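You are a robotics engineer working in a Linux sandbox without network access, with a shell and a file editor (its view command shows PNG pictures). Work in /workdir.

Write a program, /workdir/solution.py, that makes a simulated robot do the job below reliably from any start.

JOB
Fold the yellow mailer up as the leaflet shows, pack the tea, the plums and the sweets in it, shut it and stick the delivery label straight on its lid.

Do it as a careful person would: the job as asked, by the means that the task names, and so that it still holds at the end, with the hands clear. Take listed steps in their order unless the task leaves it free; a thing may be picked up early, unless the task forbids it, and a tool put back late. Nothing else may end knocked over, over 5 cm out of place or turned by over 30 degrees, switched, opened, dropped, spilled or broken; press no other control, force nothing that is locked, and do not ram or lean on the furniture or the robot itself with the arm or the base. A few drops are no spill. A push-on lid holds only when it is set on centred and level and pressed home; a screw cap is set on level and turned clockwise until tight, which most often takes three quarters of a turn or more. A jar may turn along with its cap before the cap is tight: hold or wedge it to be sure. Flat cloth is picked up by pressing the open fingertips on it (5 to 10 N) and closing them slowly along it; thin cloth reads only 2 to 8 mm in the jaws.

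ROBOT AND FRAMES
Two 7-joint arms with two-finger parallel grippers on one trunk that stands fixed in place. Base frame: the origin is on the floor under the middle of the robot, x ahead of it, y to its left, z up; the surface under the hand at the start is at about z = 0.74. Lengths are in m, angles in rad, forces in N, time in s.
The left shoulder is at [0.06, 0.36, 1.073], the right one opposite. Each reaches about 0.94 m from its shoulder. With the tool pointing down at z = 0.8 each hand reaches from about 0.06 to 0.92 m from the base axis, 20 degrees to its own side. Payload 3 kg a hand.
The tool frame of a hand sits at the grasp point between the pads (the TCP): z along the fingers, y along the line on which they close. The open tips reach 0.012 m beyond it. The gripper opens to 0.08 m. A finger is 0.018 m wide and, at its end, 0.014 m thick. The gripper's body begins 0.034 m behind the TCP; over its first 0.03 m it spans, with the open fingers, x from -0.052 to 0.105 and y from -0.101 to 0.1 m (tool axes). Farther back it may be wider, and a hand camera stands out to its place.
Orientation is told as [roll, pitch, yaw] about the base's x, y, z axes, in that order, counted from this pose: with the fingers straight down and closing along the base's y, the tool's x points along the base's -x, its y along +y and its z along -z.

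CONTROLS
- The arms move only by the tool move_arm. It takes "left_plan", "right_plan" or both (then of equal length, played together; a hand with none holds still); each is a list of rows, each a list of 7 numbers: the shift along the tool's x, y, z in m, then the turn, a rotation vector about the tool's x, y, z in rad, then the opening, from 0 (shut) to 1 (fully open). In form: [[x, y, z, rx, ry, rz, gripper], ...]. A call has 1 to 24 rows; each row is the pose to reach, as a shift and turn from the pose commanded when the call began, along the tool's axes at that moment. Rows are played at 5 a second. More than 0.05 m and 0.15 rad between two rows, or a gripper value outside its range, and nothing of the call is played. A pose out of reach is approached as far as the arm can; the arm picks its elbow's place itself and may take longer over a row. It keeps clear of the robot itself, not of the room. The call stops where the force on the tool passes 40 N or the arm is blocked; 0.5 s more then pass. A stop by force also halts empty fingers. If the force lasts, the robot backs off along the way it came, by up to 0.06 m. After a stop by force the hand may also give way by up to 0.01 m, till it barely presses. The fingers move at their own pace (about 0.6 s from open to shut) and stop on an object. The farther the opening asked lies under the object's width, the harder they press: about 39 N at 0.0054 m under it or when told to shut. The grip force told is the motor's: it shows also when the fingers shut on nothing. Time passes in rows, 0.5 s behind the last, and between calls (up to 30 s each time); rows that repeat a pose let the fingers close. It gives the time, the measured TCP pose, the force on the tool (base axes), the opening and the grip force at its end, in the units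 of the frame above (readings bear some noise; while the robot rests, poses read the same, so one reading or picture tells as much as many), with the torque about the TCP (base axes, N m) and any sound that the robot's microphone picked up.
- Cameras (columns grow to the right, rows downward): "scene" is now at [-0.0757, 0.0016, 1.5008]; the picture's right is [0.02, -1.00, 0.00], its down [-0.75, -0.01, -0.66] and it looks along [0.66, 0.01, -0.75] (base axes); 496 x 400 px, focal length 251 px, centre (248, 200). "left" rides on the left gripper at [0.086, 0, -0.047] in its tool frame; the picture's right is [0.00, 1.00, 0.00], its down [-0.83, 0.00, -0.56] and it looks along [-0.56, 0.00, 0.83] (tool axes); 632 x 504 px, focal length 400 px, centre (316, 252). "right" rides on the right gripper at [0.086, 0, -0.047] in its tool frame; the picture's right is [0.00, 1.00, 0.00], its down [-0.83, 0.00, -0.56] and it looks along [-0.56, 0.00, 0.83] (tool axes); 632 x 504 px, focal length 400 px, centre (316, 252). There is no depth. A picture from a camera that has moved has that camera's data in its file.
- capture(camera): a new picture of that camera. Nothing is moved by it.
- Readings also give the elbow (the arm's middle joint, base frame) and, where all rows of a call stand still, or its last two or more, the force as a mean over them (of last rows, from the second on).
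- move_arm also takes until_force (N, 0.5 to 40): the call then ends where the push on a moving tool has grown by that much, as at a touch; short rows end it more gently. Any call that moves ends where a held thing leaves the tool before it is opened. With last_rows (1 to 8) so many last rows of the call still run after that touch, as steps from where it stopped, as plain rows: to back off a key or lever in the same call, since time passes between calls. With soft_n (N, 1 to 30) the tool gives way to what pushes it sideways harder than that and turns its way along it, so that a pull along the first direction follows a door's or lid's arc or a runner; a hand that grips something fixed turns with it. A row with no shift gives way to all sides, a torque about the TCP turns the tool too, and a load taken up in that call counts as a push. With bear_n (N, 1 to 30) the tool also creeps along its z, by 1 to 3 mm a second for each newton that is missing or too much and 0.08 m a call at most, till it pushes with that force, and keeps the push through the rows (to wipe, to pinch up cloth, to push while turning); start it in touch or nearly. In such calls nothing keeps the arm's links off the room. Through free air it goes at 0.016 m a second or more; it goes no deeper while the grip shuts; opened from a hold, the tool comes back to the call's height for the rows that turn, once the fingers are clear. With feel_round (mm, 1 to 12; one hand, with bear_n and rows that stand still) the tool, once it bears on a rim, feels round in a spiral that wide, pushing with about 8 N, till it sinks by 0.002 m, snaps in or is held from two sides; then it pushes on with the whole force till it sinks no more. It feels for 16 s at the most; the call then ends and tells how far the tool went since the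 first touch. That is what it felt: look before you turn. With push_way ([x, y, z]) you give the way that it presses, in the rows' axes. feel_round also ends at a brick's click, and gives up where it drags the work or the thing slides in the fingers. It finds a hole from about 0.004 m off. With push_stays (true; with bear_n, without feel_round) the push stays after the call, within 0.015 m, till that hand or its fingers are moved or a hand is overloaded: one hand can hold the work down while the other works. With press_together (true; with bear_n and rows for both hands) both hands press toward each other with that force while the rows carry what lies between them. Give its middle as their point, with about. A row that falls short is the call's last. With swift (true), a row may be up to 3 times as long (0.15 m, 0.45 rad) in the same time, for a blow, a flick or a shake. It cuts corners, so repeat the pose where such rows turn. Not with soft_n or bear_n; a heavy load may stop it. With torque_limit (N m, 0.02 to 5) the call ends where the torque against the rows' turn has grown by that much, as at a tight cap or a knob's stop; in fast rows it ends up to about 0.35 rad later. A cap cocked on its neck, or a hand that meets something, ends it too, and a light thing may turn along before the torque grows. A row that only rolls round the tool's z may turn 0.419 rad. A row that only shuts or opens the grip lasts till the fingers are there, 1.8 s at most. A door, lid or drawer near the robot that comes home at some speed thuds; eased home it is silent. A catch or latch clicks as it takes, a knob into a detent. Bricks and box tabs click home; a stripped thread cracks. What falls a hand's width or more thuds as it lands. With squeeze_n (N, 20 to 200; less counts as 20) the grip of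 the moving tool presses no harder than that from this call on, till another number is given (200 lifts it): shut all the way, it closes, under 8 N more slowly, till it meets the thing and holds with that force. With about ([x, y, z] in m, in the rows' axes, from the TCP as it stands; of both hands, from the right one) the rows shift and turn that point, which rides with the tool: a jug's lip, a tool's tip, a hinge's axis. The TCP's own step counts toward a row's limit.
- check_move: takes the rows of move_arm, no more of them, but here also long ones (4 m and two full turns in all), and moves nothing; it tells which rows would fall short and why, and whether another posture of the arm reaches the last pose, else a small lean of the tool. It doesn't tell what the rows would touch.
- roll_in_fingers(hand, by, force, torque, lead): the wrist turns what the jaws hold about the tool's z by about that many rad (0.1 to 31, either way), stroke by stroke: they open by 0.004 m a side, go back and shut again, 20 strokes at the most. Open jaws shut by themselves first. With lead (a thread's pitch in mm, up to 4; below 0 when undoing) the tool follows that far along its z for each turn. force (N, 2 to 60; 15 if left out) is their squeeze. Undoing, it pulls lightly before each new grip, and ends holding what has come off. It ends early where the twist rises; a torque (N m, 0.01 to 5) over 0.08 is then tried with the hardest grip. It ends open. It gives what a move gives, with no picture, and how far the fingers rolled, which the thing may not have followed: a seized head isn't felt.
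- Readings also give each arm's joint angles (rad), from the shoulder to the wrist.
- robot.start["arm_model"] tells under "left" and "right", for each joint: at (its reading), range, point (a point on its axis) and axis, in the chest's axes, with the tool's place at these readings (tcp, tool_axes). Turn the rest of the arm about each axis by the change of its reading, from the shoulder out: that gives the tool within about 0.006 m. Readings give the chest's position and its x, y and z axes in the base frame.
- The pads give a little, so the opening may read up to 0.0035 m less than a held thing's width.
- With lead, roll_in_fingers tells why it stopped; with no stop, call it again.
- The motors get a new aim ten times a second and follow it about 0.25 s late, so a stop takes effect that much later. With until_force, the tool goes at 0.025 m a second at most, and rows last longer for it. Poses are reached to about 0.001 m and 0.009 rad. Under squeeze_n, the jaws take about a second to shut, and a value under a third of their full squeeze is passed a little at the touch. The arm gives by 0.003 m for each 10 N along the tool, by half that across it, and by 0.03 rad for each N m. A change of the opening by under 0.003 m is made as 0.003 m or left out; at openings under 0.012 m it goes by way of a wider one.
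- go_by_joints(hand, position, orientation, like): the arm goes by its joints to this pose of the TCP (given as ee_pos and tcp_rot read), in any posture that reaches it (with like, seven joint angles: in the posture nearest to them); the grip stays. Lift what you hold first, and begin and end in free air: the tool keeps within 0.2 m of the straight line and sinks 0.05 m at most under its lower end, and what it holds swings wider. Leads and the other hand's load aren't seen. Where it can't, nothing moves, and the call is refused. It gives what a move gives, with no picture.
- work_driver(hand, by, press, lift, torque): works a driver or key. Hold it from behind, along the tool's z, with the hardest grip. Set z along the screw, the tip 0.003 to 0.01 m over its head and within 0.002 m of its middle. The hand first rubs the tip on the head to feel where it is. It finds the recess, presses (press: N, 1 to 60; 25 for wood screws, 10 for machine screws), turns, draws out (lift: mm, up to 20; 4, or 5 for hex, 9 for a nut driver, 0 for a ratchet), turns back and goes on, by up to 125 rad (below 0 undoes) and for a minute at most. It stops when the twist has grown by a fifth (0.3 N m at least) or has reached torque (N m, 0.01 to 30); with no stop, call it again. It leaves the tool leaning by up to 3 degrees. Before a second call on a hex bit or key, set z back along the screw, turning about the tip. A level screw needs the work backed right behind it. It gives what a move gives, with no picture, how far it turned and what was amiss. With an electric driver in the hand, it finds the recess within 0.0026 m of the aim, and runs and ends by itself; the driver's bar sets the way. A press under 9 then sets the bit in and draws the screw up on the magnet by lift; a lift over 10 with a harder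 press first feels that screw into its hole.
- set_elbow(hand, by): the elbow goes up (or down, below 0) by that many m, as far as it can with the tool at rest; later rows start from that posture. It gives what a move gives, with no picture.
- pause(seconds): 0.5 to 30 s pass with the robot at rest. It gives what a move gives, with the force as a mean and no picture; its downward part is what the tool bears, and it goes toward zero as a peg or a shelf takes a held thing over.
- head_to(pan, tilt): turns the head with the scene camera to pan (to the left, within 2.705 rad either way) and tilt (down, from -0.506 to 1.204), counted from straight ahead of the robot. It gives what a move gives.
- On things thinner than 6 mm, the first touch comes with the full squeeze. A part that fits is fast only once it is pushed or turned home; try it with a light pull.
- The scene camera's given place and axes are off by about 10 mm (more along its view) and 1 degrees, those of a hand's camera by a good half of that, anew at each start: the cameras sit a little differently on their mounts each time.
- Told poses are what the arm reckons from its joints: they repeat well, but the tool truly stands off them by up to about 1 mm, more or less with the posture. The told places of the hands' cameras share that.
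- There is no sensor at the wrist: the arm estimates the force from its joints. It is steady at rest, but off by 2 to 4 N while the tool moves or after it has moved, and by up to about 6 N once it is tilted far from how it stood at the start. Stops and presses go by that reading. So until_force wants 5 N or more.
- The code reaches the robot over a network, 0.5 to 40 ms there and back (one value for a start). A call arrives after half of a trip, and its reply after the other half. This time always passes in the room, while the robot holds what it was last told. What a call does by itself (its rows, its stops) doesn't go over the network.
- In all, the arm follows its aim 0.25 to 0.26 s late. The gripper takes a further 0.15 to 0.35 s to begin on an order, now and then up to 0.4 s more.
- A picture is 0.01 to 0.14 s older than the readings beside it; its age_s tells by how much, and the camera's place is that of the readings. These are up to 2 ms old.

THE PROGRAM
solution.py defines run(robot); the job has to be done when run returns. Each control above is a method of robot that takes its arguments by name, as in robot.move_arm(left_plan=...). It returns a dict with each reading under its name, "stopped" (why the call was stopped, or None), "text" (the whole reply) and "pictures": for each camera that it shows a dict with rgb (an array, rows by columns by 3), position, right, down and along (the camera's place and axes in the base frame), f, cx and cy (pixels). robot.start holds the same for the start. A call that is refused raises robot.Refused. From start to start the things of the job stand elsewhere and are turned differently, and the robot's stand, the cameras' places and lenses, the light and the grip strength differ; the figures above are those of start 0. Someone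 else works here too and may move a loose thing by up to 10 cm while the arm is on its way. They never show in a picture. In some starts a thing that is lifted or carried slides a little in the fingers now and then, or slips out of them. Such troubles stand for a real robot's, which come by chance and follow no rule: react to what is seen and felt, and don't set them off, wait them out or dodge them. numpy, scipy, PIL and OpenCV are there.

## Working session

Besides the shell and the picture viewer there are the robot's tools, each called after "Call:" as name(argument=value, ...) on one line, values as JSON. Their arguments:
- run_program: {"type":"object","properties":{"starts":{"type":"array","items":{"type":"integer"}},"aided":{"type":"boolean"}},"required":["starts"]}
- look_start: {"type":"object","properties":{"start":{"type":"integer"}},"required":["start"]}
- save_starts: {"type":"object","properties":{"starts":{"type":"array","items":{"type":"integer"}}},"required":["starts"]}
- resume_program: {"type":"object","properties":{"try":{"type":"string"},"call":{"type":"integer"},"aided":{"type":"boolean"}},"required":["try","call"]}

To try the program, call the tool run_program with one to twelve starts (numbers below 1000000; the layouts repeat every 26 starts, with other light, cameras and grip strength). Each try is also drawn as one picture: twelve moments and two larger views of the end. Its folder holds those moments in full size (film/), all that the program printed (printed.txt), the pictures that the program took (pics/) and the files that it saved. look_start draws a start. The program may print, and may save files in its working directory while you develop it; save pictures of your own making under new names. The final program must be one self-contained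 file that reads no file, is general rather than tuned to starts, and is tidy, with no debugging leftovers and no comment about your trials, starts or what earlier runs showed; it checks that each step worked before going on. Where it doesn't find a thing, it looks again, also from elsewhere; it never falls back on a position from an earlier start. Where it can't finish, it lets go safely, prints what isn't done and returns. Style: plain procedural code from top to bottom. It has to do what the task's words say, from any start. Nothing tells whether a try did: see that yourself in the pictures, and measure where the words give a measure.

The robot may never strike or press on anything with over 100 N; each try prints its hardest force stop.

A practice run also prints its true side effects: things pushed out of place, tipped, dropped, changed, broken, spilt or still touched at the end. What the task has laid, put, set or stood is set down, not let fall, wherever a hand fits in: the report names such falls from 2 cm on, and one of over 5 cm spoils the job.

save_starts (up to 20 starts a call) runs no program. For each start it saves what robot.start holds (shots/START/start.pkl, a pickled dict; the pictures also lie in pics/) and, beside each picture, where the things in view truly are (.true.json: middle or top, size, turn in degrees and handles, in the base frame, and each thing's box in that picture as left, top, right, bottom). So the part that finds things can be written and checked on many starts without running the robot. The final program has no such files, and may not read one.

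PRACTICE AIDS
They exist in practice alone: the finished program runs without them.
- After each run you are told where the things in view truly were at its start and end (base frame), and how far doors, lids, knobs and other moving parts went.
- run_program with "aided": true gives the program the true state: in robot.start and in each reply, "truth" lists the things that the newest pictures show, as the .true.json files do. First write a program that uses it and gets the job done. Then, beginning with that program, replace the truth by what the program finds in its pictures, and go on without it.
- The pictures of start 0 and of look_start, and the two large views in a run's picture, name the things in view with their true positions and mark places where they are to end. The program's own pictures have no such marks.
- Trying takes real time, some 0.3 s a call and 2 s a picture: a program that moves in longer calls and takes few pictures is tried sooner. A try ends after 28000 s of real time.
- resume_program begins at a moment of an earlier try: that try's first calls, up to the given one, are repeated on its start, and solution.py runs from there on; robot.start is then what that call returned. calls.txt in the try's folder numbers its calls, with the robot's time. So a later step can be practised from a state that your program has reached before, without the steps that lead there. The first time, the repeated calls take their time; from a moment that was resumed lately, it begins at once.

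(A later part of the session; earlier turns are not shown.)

```bash
cd /workdir && wc -l dev/src/*.py && cat dev/brief.sh && cat dev/build.sh && cat dev/src/e_fold.py
```

```text
  226 dev/src/a_core.py
   97 dev/src/b_model.py
  220 dev/src/c_see.py
  209 dev/src/d1_look.py
  117 dev/src/d2_plan.py
  457 dev/src/e_fold.py
  185 dev/src/f_pack.py
  142 dev/src/g_shut.py
  171 dev/src/h_label.py
   76 dev/src/i_job.py
   93 dev/src/z_dev.py
 1993 total
#!/bin/bash
# brief summary of the last (or given) run
cd /workdir; n=${1:-$(ls runs | cut -d_ -f1 | sort -n | tail -1)}
for d in runs/${n}_*; do echo "== $d $(grep -m1 '^plan' $d/log.txt | tr -s ' ' | cut -c5-)"; grep -E "FAILED|TEXT|REFUSED|STOP|Error|label seen|tray .*sweets" $d/log.txt | grep -v "left the tool" | cut -c1-${W:-150} | head -${N:-8}; grep DONE $d/log.txt | tail -1; done
#!/bin/bash
# usage: build.sh runfile
cd /workdir/dev/src; cat [a-y]*_*.py z_dev.py "../$1" > /workdir/solution.py; python3 -c "import ast;ast.parse(open('/workdir/solution.py').read())"
# ---------------------------------------------------------------- folding
# Poses are written for the right hand on the right half and mirrored by `side`.

def press_card(side, point, axes, width, force, doing='pressing'):
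    """Pins the card to the table with both finger tips."""
    x, y = point
    tipped = max(0.1 - y, 0) * np.sin(world['folds']['rock'] * DEG)
    move(side, pose_at(side, (x, y, 0.10), axes, width), pose_at(side, (x, y, 0.025 + tipped), axes, width))
    resync(side)
    move(side, pose_at(side, (x, y, 0.012), axes, width), step=0.004)
    check(feel(side, pose_at(side, (x, y, -0.003), axes, width), step=0.001), 'the card was not felt')
    bear_down(side, force, doing)
    world['folds']['rock'] = 0


def hold_flap(side):
    if world['doing'][side] != 'holding the flap':
        press_card(side, (0.18, 0), tool_axes(0, (18, 0)), FULL, 25, 'holding the flap')


def drag_mailer(goal):
    """Slides the flat blank toward `goal` under the finger tips of both hands, which keep aside from the feeder."""
    start = world['mailer']
    change = vec(*(goal - start)[:2], wrap(goal[2] - start[2]))
    line = way(-90 - (start[2] + change[2] / 2) / DEG)
    axes = {side: tool_axes(-90 * side, (8, -10 * side)) for side in HAND}

    def contact(side, aside):
        return vec(0, 0.015) + (side * 0.11 - aside) * line

    def cramped(aside):
        camera = np.array([placed(vec(*contact(1, aside), 0), start + change * part)[:2] for part in (0, 0.4, 0.8, 1.15)]) - vec(0, 0.085)
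        gap = np.linalg.norm(camera[:, None] - feeder_points(), axis=2).min()
        return max(0.075 - gap, 0) + 0.1 * aside + (room(contact(-1, aside), vec(0, 0, 0), BLANK)[0, 0] > -0.015)

    aside = min((0, 0.02, 0.04, 0.06), key=cramped)

    def tips(side, part):
        return placed(vec(*contact(side, aside), 0), start + change * part)

    def above(side, height):
        return tips(side, 0) + UP * (TIP + height), axes[side], 0

    stop = move_both({side: [above(side, 0.09), above(side, 0.025)] for side in HAND})
    check(not stop, stop)
    for side in HAND:
        resync(side)
        move(side, above(side, 0.010), step=0.005)
        check(feel(side, above(side, -0.002)), 'the blank was not felt')
    low = {side: aim(side)[0] - UP * 0.0028 - tips(side, 0) for side in HAND}
    count = int(max(np.linalg.norm(tips(side, 1.15) - tips(side, 0)) for side in HAND) / 0.006) + 2
    move_both({side: [(low[side] + tips(side, part), axes[side], 0) for part in [0, 0, *np.linspace(0, 1.15, count)]]
               for side in HAND}, ease=False)
    world['mailer'] = goal
    move_both({side: [shifted(aim(side), UP * 0.01), shifted(aim(side), UP * 0.09), view_pose(side)] for side in HAND})
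    world['doing'] = dict.fromkeys(HAND, 'parked')
    look('rock')


def bring_to_edge():
    """Drags the blank till its front wall overhangs the table's edge."""
    goal = world['edge place']
    for _ in range(16):
        overhang = world['edge'] - in_base([(-0.08, -0.119, 0), (0.08, -0.119, 0)])[:, 0]
        if abs(overhang - OVERHANG).max() < 0.008 and abs(world['mailer'][1] - goal[1]) < 0.025:
            return
        places = best_route(goal)[0]
        clear_way(places)
        ahead = places - places[0]
        straight = ahead[-1, :2] * np.linspace(0, 1, len(ahead))[:, None]
        beyond = (abs(ahead[:, 2]) > 35 * DEG) | (np.linalg.norm(ahead[:, :2], axis=1) > 0.13)
        beyond[9:] |= abs(ahead[:, :2] - straight).max() > 0.01
        drag_mailer(places[max(np.append(beyond, True).argmax() - 1, 1)])
    raise Failed('the blank could not be brought to the edge of the table')


def pinch_front_wall(side, angle, x=0.06):
    """Holds the mailer by its front wall, which then stands at `angle`."""
    axes = turned(vec(90 - angle, 0, 0) * DEG) @ tool_axes(0, (15, 0))
    grip = vec(x, -0.058, HALF_CARD) + 0.036 * vec(0, -way(angle)[0], way(angle)[1])
    move(side, pose_at(side, grip - axes[:, 2] * 0.055 + UP * 0.02, axes, 0.06), pose_at(side, grip - axes[:, 2] * 0.035, axes, 0.06))
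    resync(side)
    move(side, pose_at(side, grip, axes, 0.06), step=0.01)
    set_width(side, 0, squeeze_n=60)
    note('pinched front', side)
    check(0.001 < reading(side, 'opening') < 0.008, 'the front wall was not gripped')


def let_go(side, width=0.04, height=0.06):
    set_width(side, width)
    move(side, shifted(aim(side), -aim(side)[1][:, 2] * height), step=0.02)
    resync(side)


def lift_front_edge(side, x, crease, angles, spare, dwell):
    """A pad gets under the overhanging front edge and carries it round the crease at y = `crease`."""
    reach = 0.119 + crease

    def at(angle, gap=0.0):
        lean = np.interp(angle, [0, 15, 55, 75], [22, 28, 28, 15])
        width = np.interp(angle, [45, 80], [FULL, 0.03])
        slope = max(angle, 90 - lean)
        edge = vec(0, crease, HALF_CARD) + reach * vec(0, -way(angle)[0], way(angle)[1])
        edge -= HALF_CARD * vec(0, way(angle)[1], way(angle)[0])
        tip = edge + 0.014 * vec(0, way(slope)[0], -way(slope)[1]) - gap * vec(0, *way(lean))
        return pose_at(side, tip + vec(x, 0, 0), tool_axes(0, (8, -lean)), width, (0, width / 2, TIP))

    start = at(angles[0], 0.008)
    move(side, shifted(start, UP * 0.10), shifted(start, -start[1][:, 2] * 0.03))
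    resync(side)
    move(side, start, at(angles[0]), step=0.006)
    for chunk in np.array_split(angles, 3):
        move(side, *[at(angle) for angle in chunk], ease=False)
        note('edge %d' % chunk[-1], side)
    wait(dwell)
    back = [at(angle) for angle in angles[::-1] if angle > spare]
    move(side, *back, at(spare, 0.01), shifted(at(spare, 0.02), UP * 0.04), step=0.015, ease=False)
    resync(side)


def wing_stroke(side, rest, top):
    """Poses in which the right hand's rear pad carries the lid wing round the back crease."""
    stroke = []
    for angle in np.concatenate([np.arange(rest, rest + 24, 3), np.arange(rest + 24, top + 1, 4)]):
        bent = {'back': angle, 'lid': 7 * min(1, (angle - rest) / 24)}
        axes, shift = panel_places(bent)['wing', 1]
        edge, slope = axes @ vec(0.108, 0.217, 0) + shift, angle + bent['lid']
        ramp = np.interp(slope, [35, 60], [20, 0])
        lean = np.interp(slope, [15, 60, 100], [12, 25, 35])
        bearing = np.interp(slope, [35, 80], [71, 90])
        tool = tool_axes(bearing - 90, ramp * way(bearing) + vec(lean, 0))
        point = edge - 0.018 * vec(0, *way(max(slope, 90 - ramp)))
        width = np.interp(slope, [45, 90], [FULL, 0.04])
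        stroke.append((pose_at(side, point, tool, width, (0, -width / 2, TIP)), bent))
    return stroke


def sweep_wing(side, rest, top, dwell):
    path = [pose for pose, _ in wing_stroke(side, rest, top)]
    frame = about_z(world['mailer'][2])
    back, out = frame @ vec(side * 0.004, 0.012, 0), frame @ vec(side * 0.07, 0, 0)
    move(side, shifted(path[0], back + out + UP * 0.06), shifted(path[0], back + out))
    resync(side)
    move(side, shifted(path[0], back), path[0], step=0.01)
    for chunk in np.array_split(range(len(path)), 3):
        move(side, *[path[i] for i in chunk], ease=False)
        note('wing', side)
    wait(dwell)
    move(side, *path[-2:10:-2], shifted(path[11], back), shifted(path[11], back + out))
    resync(side)


def slide_mailer(goal):
    """Slides the mailer to `goal` by its front wall; the other hand then holds it down there."""
    side = world['edge hand']
    park(side)
    pinch_front_wall(side, world['folds']['front'], 0.075)
    park(-side, goal)
    start, held = world['mailer'], aim(side)
    turn = about_z(wrap(goal[2] - start[2]))
    move(side, (vec(*goal[:2], 0) + turn @ (held[0] - vec(*start[:2], 0)) + UP * 0.001, turn @ held[1], 0), step=0.012)
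    world['mailer'] = goal
    look()
    hold_flap(-side)
    let_go(side)
    park(side)
    look('front')
    check(np.linalg.norm((world['mailer'] - goal) * vec(1, 1, 0.2)) < 0.025, 'the mailer did not slide along')


def crease_back_wall():
    side = world['edge hand']
    bring_to_edge()
    press_card(-side, (0.06, 0.072), tool_axes(-90, (0, 35)), 0.05, 22)
    lift_front_edge(side, 0.03, 0.058, np.arange(0, 55, 2), 8, 5)
    park_both()
    look('back', 'rock')
    check(world['folds']['back'] > 12, 'the back crease did not take')


def raise_front_wall():
    """Raises the front wall at the table's edge and slides the mailer back onto the table."""
    side, folds = world['edge hand'], world['folds']
    if folds['front'] < 55:
        bring_to_edge()
    press_card(-side, (0.055, -0.002), tool_axes(-90, (0, 23)), 0.06, 27)
    look()
    if folds['front'] < 55:
        lift_front_edge(side, 0.075, -0.058, np.concatenate([np.arange(0, 24, 3), np.arange(24, 135, 6)]), 55, 12)
        park(side)
        look('front')
        check(folds['front'] > 55, 'the front wall did not stay up')
    slide_mailer(world['wing place'])


def raise_back_wall():
    side, folds = world['wing hand'], world['folds']
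    if folds['back'] < 55:
        hold_flap(-side)
        park(side)
        sweep_wing(side, folds['back'] + 2, 130, 12)
        park(side)
        look('back', 'lid')
        check(folds['back'] > 55, 'the back wall did not stay up')
    if np.linalg.norm((world['mailer'] - world['work place']) * vec(1, 1, 0.2)) > 0.012:
        slide_mailer(world['work place'])


def ear_place(end, wall, ear, radius, height):
    """Point on an ear's outer face at `height` along the wall, and that face's outward normal; end is -1 at the front."""
    up = vec(0, end * way(wall)[0], way(wall)[1])
    inward = vec(0, -end * way(wall)[1], way(wall)[0])
    along = vec(way(ear)[0], 0, 0) + inward * way(ear)[1]
    normal = vec(way(ear)[1], 0, 0) - inward * way(ear)[0]
    return vec(0.095, end * 0.058, HALF_CARD) + up * height + along * radius + normal * HALF_CARD, normal


def ear_stroke(side, end, rest):
    """Poses that sweep an ear round to its wall, which gives way as it is pushed.
    At the back the hand swings round with the ear, so that its body keeps clear of the lid."""
    stroke = []
    knots = [-20, 10, 50, 70, 90, 110, 140, 170]
    for ear in [-25] + list(range(0, 161, 10)):
        wall = rest + np.interp(ear, [-25, 0, 20, 50, 90, 150], [0, 4, 14, 12, 4, -4])
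        if end > 0:
            camera = np.interp(ear, knots, [-10, -10, -35, -48, -62, -75, -90, -90])
            lean = (np.interp(ear, knots, [38, 36, 34, 26, 16, 8, 0, 0]), np.interp(ear, knots, [-6, 0, 0, 0, -2, -3, -8, -10]))
            width, tip = np.interp(ear, knots, [0.08, 0.08, 0.07, 0.05, 0.04, 0.04, 0.04, 0.04]), 0.028
        else:
            camera, lean = 0, (0, -8)
            width, tip = np.interp(ear, [30, 80, 100], [0.04, 0.022, 0.012]), np.interp(ear, [30, 70], [0.022, 0.029])
        height = np.interp(ear, [40, 90], [0.04, 0.03])
        point, normal = ear_place(end, wall, ear, np.interp(ear, [0, 90, 150], [0.042, 0.036, 0.038]), height)
        point[2] = tip
        axes = tool_axes(camera, lean)
        facing = np.clip(3 * axes.T @ -unit(normal * vec(1, 1, 0)), -1, 1)
        spot = (0.009 * facing[0], -width / 2 if end > 0 else width / 2 + 0.014 * max(0, facing[1]), TIP)
        stroke.append((pose_at(side, point, axes, width, spot), wall, ear))
    return stroke


def fold_ear(side, end, rest):
    path = [pose for pose, _, _ in ear_stroke(side, end, rest)]
    out = about_z(world['mailer'][2]) @ vec(side * 0.06, 0, 0)
    move(side, shifted(path[0], out + UP * 0.06), shifted(path[0], out * (end > 0) + UP * 0.02), path[0])
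    resync(side)
    move(side, *path[:5], step=0.01)
    note('ear 30', side)
    move(side, *path[5:11], step=0.01)
    note('ear 90', side)
    move(side, *path[11:], step=0.01)
    note('ear over', side)
    move(side, *path[-2:7:-1], shifted(path[8], out / 3 + UP * 0.02), shifted(path[8], out + UP * 0.07), step=0.02)
    note('ear rest', side)


def fold_ears(side):
    ears = {1: ('back ear', side), -1: ('front ear', side)}
    if world['doing'][-side] != 'holding the flap':
        park_both()
        hold_flap(-side)
        look()
    for end, ear in ears.items():
        if world['folds'][ear] < 70:
            move(side, pose_at(side, (0.22, 0.06 * end, 0.12), tool_axes(0, (15 + 15 * end, 0)), FULL))
            fold_ear(side, end, 72)
    park(side)
    look('front', 'back', *ears.values())
    check(min(world['folds'][ear] for ear in ears.values()) > 70, 'an ear sprang back')


def flap_pose(side, x, z, lean, width, back=0.0, y=-0.008):
    """The outer finger's pad, `back` from its tip, at (x, z); the fingers close across the side wall."""
    return pose_at(side, (x, y, z), tool_axes(-90, (lean, 0)), width, (0, -width / 2, TIP - back))


def turned_pose(pose, point, rotvec):
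    """A pose turned about a line; both are given in the mailer's frame."""
    turn, centre = turned(about_z(world['mailer'][2]) @ rotvec), in_base(point)
    return centre + turn @ (pose[0] - centre), turn @ pose[1], pose[2]


def gripped_flap(side, outer, inner, width=0.0):
    """The fingers on the inner wall, with the outer and the inner wall at these angles to the table."""
    x, z = vec(0.098, HALF_CARD) + 0.061 * way(outer) + 0.007 * way(outer + 10) + 0.033 * way(inner)
    return pose_at(side, (x, -0.015, z), tool_axes(-90, (90 - inner, 0)), width)


def lift_flap(side, foot):
    """The other hand, which grips the front wall, tips the mailer about x = -`foot`, so that a pad gets under the flap.
    The flap is then carried up till it lies between the fingers."""
    def under(angle, gap=0.0):
        x, z = vec(0.098 + gap, HALF_CARD) + 0.129 * way(angle) + HALF_CARD * way(angle - 90)
        return flap_pose(side, x, z, np.interp(angle, [18, 42], [25, 38]), np.interp(angle, [27, 42], [FULL, 0.03]), 0.02, -0.015)

    level = aim(-side)
    move(-side, turned_pose(level, (-side * foot, 0, 0), vec(0, -side * 0.033 / (0.2275 + foot), 0)), step=0.004, turn=0.02)
    note('tipped', side)
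    start = under(13, 0.012)
    move(side, shifted(start, UP * 0.09), shifted(start, -start[1][:, 2] * 0.03))
    resync(side)
    move(side, start, under(13), step=0.006)
    move(-side, shifted(level, -UP * 0.001), step=0.004, turn=0.02)
    note('under', side)
    move(side, *[under(angle) for angle in range(15, 43, 3)], ease=False)
    note('flap 42', side)
    move(side, gripped_flap(side, 28, 50, 0.016), step=0.004, turn=0.03)
    note('flap up', side)


def bend_flap(side, start):
    """Pinches the inner wall, which stands at the angles `start`, and creases it inward; then it creases the outer wall."""
    def bend(*corners):
        steps = [vec(*a) + (vec(*b) - a) * part for a, b in zip(corners, corners[1:]) for part in (0.25, 0.5, 0.75, 1)]
        move(side, *[gripped_flap(side, *angles) for angles in steps], ease=False)

    set_width(side, 0)
    check(0.001 < reading(side, 'opening') < 0.008, 'the side flap was not gripped')
    bend(start, (52, 62), (76, 82))
    note('raised', side)
    bend((76, 82), (50, 56), (28, 50))
    note('down', side)
    bend((28, 50), (16, 58), (12, 82), (12, 108))
    note('bent', side)
    wait(4)
    bend((12, 108), (45, 110), (76, 114))
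    note('up', side)
    wait(2)
    bend((76, 114), (44, 92))
    let_go(side, 0.03, 0.05)
    note('flap rest', side)


def raise_side_wall(side, foot):
    outer = world['folds']['outer', side]
    start = outer, outer + world['folds']['inner', side]
    if start[1] < 45:
        lift_flap(side, foot)
        start = 28, 50
    else:
        grip = gripped_flap(side, *start, 0.05)
        move(side, shifted(grip, -grip[1][:, 2] * 0.06 + UP * 0.03), shifted(grip, -grip[1][:, 2] * 0.04))
        resync(side)
        move(side, grip, step=0.01)
    bend_flap(side, start)


def half_level(side, width):
    """A pose halfway between the view pose and those in which the hand lies level."""
    return pose_at(side, (0.23, -0.04, 0.18), tool_axes(-90, (40, 0)), width)


def ear_hold_pose(side, height, width, x=0.102, y=0.0):
    """A hand lying nearly level, the sides of its finger tips on the top edges of both ears."""
    return pose_at(side, (x, y, height), tool_axes(180, (78, 0)), width, (-0.009, 0, 0.003))


def draw_walls_upright(side):
    """Bears on the two ears of one side and shuts the fingers, which draws the front and back walls upright."""
    move(side, half_level(side, FULL), ear_hold_pose(side, 0.125, FULL, 0.16), ear_hold_pose(side, 0.085, FULL, 0.135))
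    resync(side)
    for y, widths in [(0.004, [FULL, 0.07, 0.06, 0.05, 0.04]), (0, [FULL, 0.07, 0.06, 0.05, 0.04, 0.047])]:
        move(side, shifted(aim(side), UP * (TABLE + 0.085 - aim(side)[0][2])), step=0.01)
        move(side, ear_hold_pose(side, 0.072, FULL, y=y), step=0.015)
        note('B hover', side)
        check(feel(side, ear_hold_pose(side, 0.052, FULL, y=y), step=0.001), 'the ears were not felt')
        top = spot_now(side, (-0.009, 0, 0.003))[2]
        for index, width in enumerate(widths):
            done = min(index / 4, 1)
            pose = ear_hold_pose(side, top - 0.006 - 0.007 * done, width, y=y * (1 - done))
            move(side, pose, pose)
        note('B bite', side)
        if y:
            wait(3)
    bear_down(side, 22)
    note('B hold', side)


def roll_side_wall(side):
    """The inner finger carries the inner wall round and down while the outer finger holds the outer wall upright."""
    move(side, flap_pose(side, 0.252, 0.12, 30, 0.06), flap_pose(side, 0.250, 0.058, 30, 0.06))
    resync(side)
    note('corner', side)
    move(side, flap_pose(side, 0.229, 0.058, 30, 0.06), flap_pose(side, 0.182, 0.071, 30, 0.06), flap_pose(side, 0.137, 0.070, 30, 0.06), step=0.008)
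    note('outer up', side)
    move(side, flap_pose(side, 0.130, 0.046, 34, 0.06), flap_pose(side, 0.115, 0.044, 34, 0.06), step=0.005, turn=0.07)
    note('beside', side)
    move(side, flap_pose(side, 0.1, 0.047, 30, 0.045), step=0.005, turn=0.07)
    note('level', side)
    move(side, flap_pose(side, 0.1, 0.048, 0, 0.04), step=0.005, turn=0.07)
    note('t0', side)
    move(side, flap_pose(side, 0.1, 0.039, 0, 0.034), flap_pose(side, 0.1, 0.030, 0, 0.025), step=0.004)
    note('z30', side)
    move(side, flap_pose(side, 0.102, 0.026, 0, 0.018), step=0.002)


def seat_tabs(side):
    """Pinches the double wall flat, keeps the inner pad against it and presses the ridge with the palm till the tabs click."""
    def straddle(x, z, width):
        return pose_at(side, (x, -0.008, z), tool_axes(-90), width)

    middle, world['heard'] = 0.0945, ''
    move(side, straddle(middle, 0.021, 0.018), step=0.002)
    move(side, straddle(middle, 0.011, 0.018), step=0.0012)
    for _ in range(6):
        if 'click' in world['heard']:
            break
        move(side, straddle(middle, 0.0205, 0.018), step=0.002)
        set_width(side, 0, squeeze_n=60)
        middle = spot_now(side)[0]
        note('pinch %.4f' % middle, side)
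        set_width(side, 0.020)
        move(side, straddle(middle + 0.0085, 0.0195, 0.020), step=0.002)
        note('out', side)
        move(side, straddle(middle + 0.0085, 0.010, 0.020), step=0.001)
    move(side, straddle(middle, 0.022, 0.024), straddle(middle, 0.03, 0.024), straddle(middle, 0.09, 0.024), step=0.01)
    note('rolled', side)
    check('click' in world['heard'], 'the tabs did not click home')


def fold_side_wall(side):
    """For the first side wall the other hand holds the front and back walls upright; for the second the front wall will do."""
    folds, stage, wall = world['folds'], world['side walls'], [(name, side) for name in ('outer', 'inner', 'top')]
    second = stage[-side] == 'latched'
    if world['doing'][-side] != 'parked' or world['doing'][side] != 'parked':
        park_both()
        look()
    if stage[side] == 'creased' and folds['outer', side] < 30:
        stage[side] = 'flat'
    if stage[side] == 'flat' or (stage[side] == 'creased' and second):
        pinch_front_wall(-side, 88 if second else 72, 0.069 if second else 0.06)
    if stage[side] == 'flat':
        raise_side_wall(side, 0.0995 if second else 0.2275)
        if not second:
            let_go(-side)
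            park(-side)
            folds['front'] = 72
        park(side)
        look(*wall[:2])
        check(folds[wall[0]] > 30 and folds[wall[1]] > 25, 'the side flap did not stay up')
        stage[side] = 'creased'
    if stage[side] == 'creased':
        if not second:
            draw_walls_upright(-side)
        roll_side_wall(side)
        seat_tabs(side)
        stage[side] = 'latched'
        if second:
            let_go(-side, 0.03)
        park_both()
    folds.update(dict.fromkeys(['front', 'back', ('front ear', side), ('back ear', side), *wall], 89))
    look(wall[0])
    if folds['outer', side] < 80:
        stage[side], folds['top', side] = 'creased', 45
        raise Failed('the side wall sprang open')
```

```bash
cd /workdir && cat dev/src/a_core.py dev/src/b_model.py
```

```text
"""Folds the yellow mailer, packs the three cartons in it, shuts it and labels it."""
import re

import cv2
import numpy as np
from scipy.spatial.transform import Rotation

DEG = np.pi / 180
TABLE = 0.74            # height of the table top
TIP = 0.012             # the finger tips lie this far beyond the TCP
FULL = 0.08             # widest opening
UP = np.array([0.0, 0.0, 1.0])
TOOL_DOWN = np.diag([-1.0, 1.0, -1.0])
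HAND = {1: 'right', -1: 'left'}     # a side is +1 (right) or -1 (left)

world = {}              # the robot, its last reading, the hands' aims and what is known of the scene


class Failed(Exception):
    """A step did not work."""


def check(condition, trouble):
    if not condition:
        raise Failed(trouble)


# ---------------------------------------------------------------- geometry

def vec(*values):
    return np.array(values, float)


def unit(v):
    return np.asarray(v, float) / np.linalg.norm(v)


def turned(rotvec):
    return cv2.Rodrigues(np.array(rotvec, float))[0]


def turn_of(matrix):
    return Rotation.from_matrix(matrix).as_rotvec()


def about_z(angle):
    return turned([0, 0, angle])


def way(degrees):
    return vec(np.cos(degrees * DEG), np.sin(degrees * DEG))


def wrap(angle, period=2 * np.pi):
    return (angle + period / 2) % period - period / 2


def tool_axes(camera, lean=(0, 0)):
    """Axes of a hand that points down with its camera toward the bearing `camera`,
    its wrist then leant by `lean` degrees toward x and y."""
    x = vec(*way(camera), 0)
    upright = np.array([x, np.cross(-UP, x), -UP]).T
    return turned(vec(-lean[1], lean[0], 0) * DEG) @ upright


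def placed(points, place):
    """Base coordinates of points that are given in the frame of a place (x, y, yaw) on the table."""
    return np.asarray(points, float) @ about_z(place[2]).T + vec(place[0], place[1], TABLE)


def in_base(point):
    return placed(point, world['mailer'])


def in_mailer(point):
    x, y, yaw = world['mailer']
    return (np.asarray(point, float) - vec(x, y, TABLE)) @ about_z(yaw)


def pose_at(side, point, axes, width, spot=(0, 0, TIP), place=None):
    """The pose (position, axes, opening) that puts `spot` of the tool on `point` of the mailer's frame, or that of `place`.
    All is given as for the right hand and is mirrored for the left."""
    place = world['mailer'] if place is None else place
    mirror = vec(side, 1, 1)
    position = (np.asarray(point, float) - axes @ np.asarray(spot, float)) * mirror
    axes = axes * mirror[:, None] * vec(1, side, 1)
    return placed(position, place), about_z(place[2]) @ axes, width


def spot_now(side, spot=(0, 0, TIP)):
    """Where `spot` of the tool stands in the mailer's frame, mirrored as in pose_at."""
    position, axes, _ = measured(side)
    return in_mailer(position + axes @ (vec(*spot) * vec(1, side, 1))) * vec(side, 1, 1)


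def shifted(pose, shift=(0, 0, 0), width=None):
    return pose[0] + np.asarray(shift, float), pose[1], pose[2] if width is None else width


# ---------------------------------------------------------------- motion

def reading(side, name):
    return world['reading'][HAND[side] + '_' + name]


def measured(side):
    axes = Rotation.from_euler('xyz', reading(side, 'tcp_rot')).as_matrix() @ TOOL_DOWN
    return np.array(reading(side, 'ee_pos')), axes, reading(side, 'opening')


def aim(side):
    return world['aim'][side]


def resync(side):
    """Takes the measured pose as the commanded one; true in free air and after a stop."""
    world['aim'][side] = measured(side)[:2] + (aim(side)[2],)


def split(start, path, step, turn, ease):
    """Cuts a path of poses into rows; with `ease` the last rows grow shorter."""
    rows = []
    for index, end in enumerate(path):
        shift, rotvec = end[0] - start[0], turn_of(end[1] @ start[1].T)
        count = max(np.linalg.norm(shift) / step, np.linalg.norm(rotvec) / turn)
        parts = list(np.arange(1, max(1, np.ceil(count - 1e-6)) + 1))
        if ease and index == len(path) - 1 and np.linalg.norm(shift) / len(parts) > 0.012:
            parts[-1:] = [parts[-1] - 0.45, parts[-1] - 0.13, parts[-1]]
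        for part in np.array(parts) / parts[-1]:
            rows.append((start[0] + shift * part, turned(rotvec * part) @ start[1], end[2]))
        start = end
    return rows


def plan_rows(start, rows):
    return [[float(v) for v in (*(start[1].T @ (position - start[0])), *turn_of(start[1].T @ axes),
                                np.clip(width / FULL, 0, 1))] for position, axes, width in rows]


def note_reply(reply):
    world['reading'] = reply
    world['heard'] += str(reply.get('heard') or '')


def move_both(paths, step=0.045, turn=0.14, ease=True, **options):
    """Moves the hands along their paths. Returns why they stopped, or None."""
    rows = {side: split(aim(side), path, step, turn, ease) for side, path in paths.items()}
    count = max(len(r) for r in rows.values())
    rows = {side: r + r[-1:] * (count - len(r)) for side, r in rows.items()}
    for side in paths:
        world['doing'][side] = 'moving'
    done = 0
    while done < count:
        batch = {side: r[done:done + 24] for side, r in rows.items()}
        plans = {HAND[side] + '_plan': plan_rows(aim(side), r) for side, r in batch.items()}
        note_reply(world['robot'].move_arm(**plans, **options))
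        stop = world['reading']['stopped']
        for side, r in batch.items():
            world['aim'][side] = r[-1]
        if stop:
            for side in paths:
                resync(side)
            row = re.search(r'row (\d+)', stop)
            if 'left the tool' not in stop or not row:
                return stop
            done += int(row.group(1))
            rest = {side: r[min(done, count - 1):] for side, r in rows.items()}
            return move_both(rest, step * 1.2, turn, False, **options)
        for side in paths:
            if np.linalg.norm(measured(side)[0] - aim(side)[0]) > 0.025:
                resync(side)
                return 'the %s hand fell short' % HAND[side]
        done += 24
    return None


def move(side, *path, **options):
    """Moves one hand along a path on which nothing should stop it."""
    stop = move_both({side: path}, **options)
    check(not stop, stop)


def feel(side, pose, force=6, step=0.0008):
    """Creeps toward a pose and tells whether the hand met something."""
    return move_both({side: [pose]}, step=step, ease=False, until_force=force) is not None


def set_width(side, width, **options):
    move(side, shifted(aim(side), width=width), **options)


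def wait(seconds):
    note_reply(world['robot'].pause(seconds=seconds))


def swing(side, pose, wrist=0.0):
    """Goes to a pose by the joints, with the forearm rolled by about `wrist`.
    The right elbow stays up; the left one goes out, which leaves more room between the arms."""
    orientation = Rotation.from_matrix(pose[1] @ TOOL_DOWN).as_euler('xyz')
    like = [0, 0, 0, 2.4, wrist, 0.6, -1.5 - 0.8 * wrist] if side > 0 else [1.5, -1.1, -1.2, 2.6, -1.0, 1.3, -0.6]
    world['doing'][side] = 'moving'
    try:
        note_reply(world['robot'].go_by_joints(hand=HAND[side], position=pose[0].tolist(), orientation=orientation.tolist(), like=like))
    except world['robot'].Refused as refusal:
        raise Failed(str(refusal))
    resync(side)
    check(not world['reading']['stopped'], world['reading']['stopped'])


def bear_down(side, force, doing='pressing'):
    """Presses straight down and keeps the push while the other hand works."""
    push = [float(v) for v in aim(side)[1].T @ -UP]
    stop = move_both({side: [aim(side)] * 8}, bear_n=force, push_way=push, push_stays=True)
    resync(side)
    check(not stop, stop)
    world['doing'][side] = doing


def draw_back(side):
    """Takes a hand off what it touches and back along its fingers."""
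    resync(side)
    lifted = shifted(aim(side), UP * 0.011)
    move_both({side: [lifted, shifted(lifted, -0.02 * lifted[1][:, 2])]}, step=0.011, ease=False)
    resync(side)


# ---------------------------------------------------------------- the things
# The mailer's frame: origin under the middle of its base, x along its length to the right, y toward the lid.
# A panel is (parent, a point on its crease, the way it extends, outline on the flat blank).

HALF_CARD = 0.0015
CARTONS = {'tea': (0.044, 0.078, 0.024), 'plums': (0.040, 0.072, 0.022), 'sweets': (0.040, 0.064, 0.018)}
LABEL = (0.06, 0.08, 0.0005)
FEEDER = (0.12, 0.118, 0.075)
FEEDER_BEHIND = 0.043   # from the middle of the label to that of its feeder
LID_TOP = 0.063


def strip(half_width, y0, y1):
    return [(-half_width, y0), (half_width, y0), (half_width, y1), (-half_width, y1)]


def mailer_panels():
    corner = [(0.0605 + 0.022 * np.cos(a), 0.263 + 0.022 * np.sin(a)) for a in np.linspace(0, np.pi / 2, 4)]
    tuck = [(0.0825, 0.230)] + corner
    ear = [(0.095, 0.061), (0.144, 0.061), (0.1475, 0.065), (0.1475, 0.1005), (0.1235, 0.1145), (0.095, 0.1165)]
    wing = [(0.0875, 0.121), (0.0985, 0.123), (0.1095, 0.130), (0.1215, 0.143), (0.139, 0.169),
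            (0.139, 0.206), (0.0875, 0.224)]
    panels = {
        'base': (None, (0, 0), (0, 0), strip(0.098, -0.058, 0.058)),
        'front': ('base', (0, -0.058), (0, -1), strip(0.095, -0.119, -0.058)),
        'back': ('base', (0, 0.058), (0, 1), strip(0.095, 0.058, 0.118)),
        'lid': ('back', (0, 0.118), (0, 1), strip(0.0875, 0.118, 0.230)),
        'tuck': ('lid', (0, 0.230), (0, 1), tuck + [(-x, y) for x, y in tuck[::-1]]),
    }
    for side in HAND:
        for name, parent, crease, outline in [
                ('front ear', 'front', 0.095, [(x, -y) for x, y in ear]),
                ('back ear', 'back', 0.095, ear),
                ('wing', 'lid', 0.0875, wing),
                ('outer', 'base', 0.098, [(0.098, -0.059), (0.159, -0.059), (0.159, 0.059), (0.098, 0.059)]),
                ('top', ('outer', side), 0.159, [(0.159, -0.057), (0.166, -0.055), (0.166, 0.055), (0.159, 0.057)]),
                ('inner', ('top', side), 0.166, [(0.166, -0.055), (0.2245, -0.052), (0.2245, 0.052), (0.166, 0.055)])]:
            panels[name, side] = (parent, (side * crease, 0), (side, 0), [(side * x, y) for x, y in outline])
    return panels


PANELS = mailer_panels()


def prism(outline, low, high):
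    """The corners of a solid with this outline."""
    return np.array([(x, y, z) for z in (low, high) for x, y in outline])


CARD = {name: prism(panel[3], 0, 2 * HALF_CARD) for name, panel in PANELS.items()}


def panel_places(angles):
    """For each panel the turn and shift that take it from the flat blank to its folded place.
    By the angle 'rock' the whole mailer has tipped back about its back crease."""
    def about(crease, outward, angle):
        fold = turned(vec(outward[1], -outward[0], 0) * angle * DEG)
        hinge = vec(*crease, HALF_CARD)
        return fold, hinge - fold @ hinge

    places = {'base': about((0, 0.058), (0, -1), angles.get('rock', 0))}
    for name, (parent, crease, outward, _) in PANELS.items():
        if parent:
            (axes, shift), (fold, offset) = places[parent], about(crease, outward, angles.get(name, 0))
            places[name] = axes @ fold, shift + axes @ offset
    return places


def place_of(values):
    return vec(values['x'], values['y'], values['yaw'] * DEG)


def values_of(place):
    return {'x': place[0], 'y': place[1], 'yaw': place[2] / DEG}


def mailer_solids(values):
    return [placed(CARD[name] @ axes.T + shift, place_of(values)) for name, (axes, shift) in panel_places(values).items()]


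def block(size, low=0.0, y=0.0):
    return prism(strip(size[0] / 2, y - size[1] / 2, y + size[1] / 2), low, low + size[2])


def finger_solids(side):
    position, axes, width = measured(side)
    finger = np.vstack([prism(strip(0.011, -0.005, 0.016), -0.008, 0.014), prism(strip(0.013, 0, 0.03), -0.04, -0.02)])
    return [position + ((finger + vec(0, width / 2, 0)) * vec(1, sign, 1)) @ axes.T for sign in (1, -1)]


def arm_solids(side):
    """Rough solids round the hand, its camera, the wrist and the forearm."""
    position, axes, _ = measured(side)
    parts = [block((0.075, 0.21, 0.085), -0.115), block((0.11, 0.11, 0.2), -0.31), block((0.17, 0.04, 0.07), -0.1) + vec(0.025, 0, 0)]
    cube = block((0.15, 0.15, 0.15), -0.075)
    forearm = np.vstack([cube + position - 0.26 * axes[:, 2], cube + reading(side, 'elbow')])
    return [position + part @ axes.T for part in parts] + [forearm]
```

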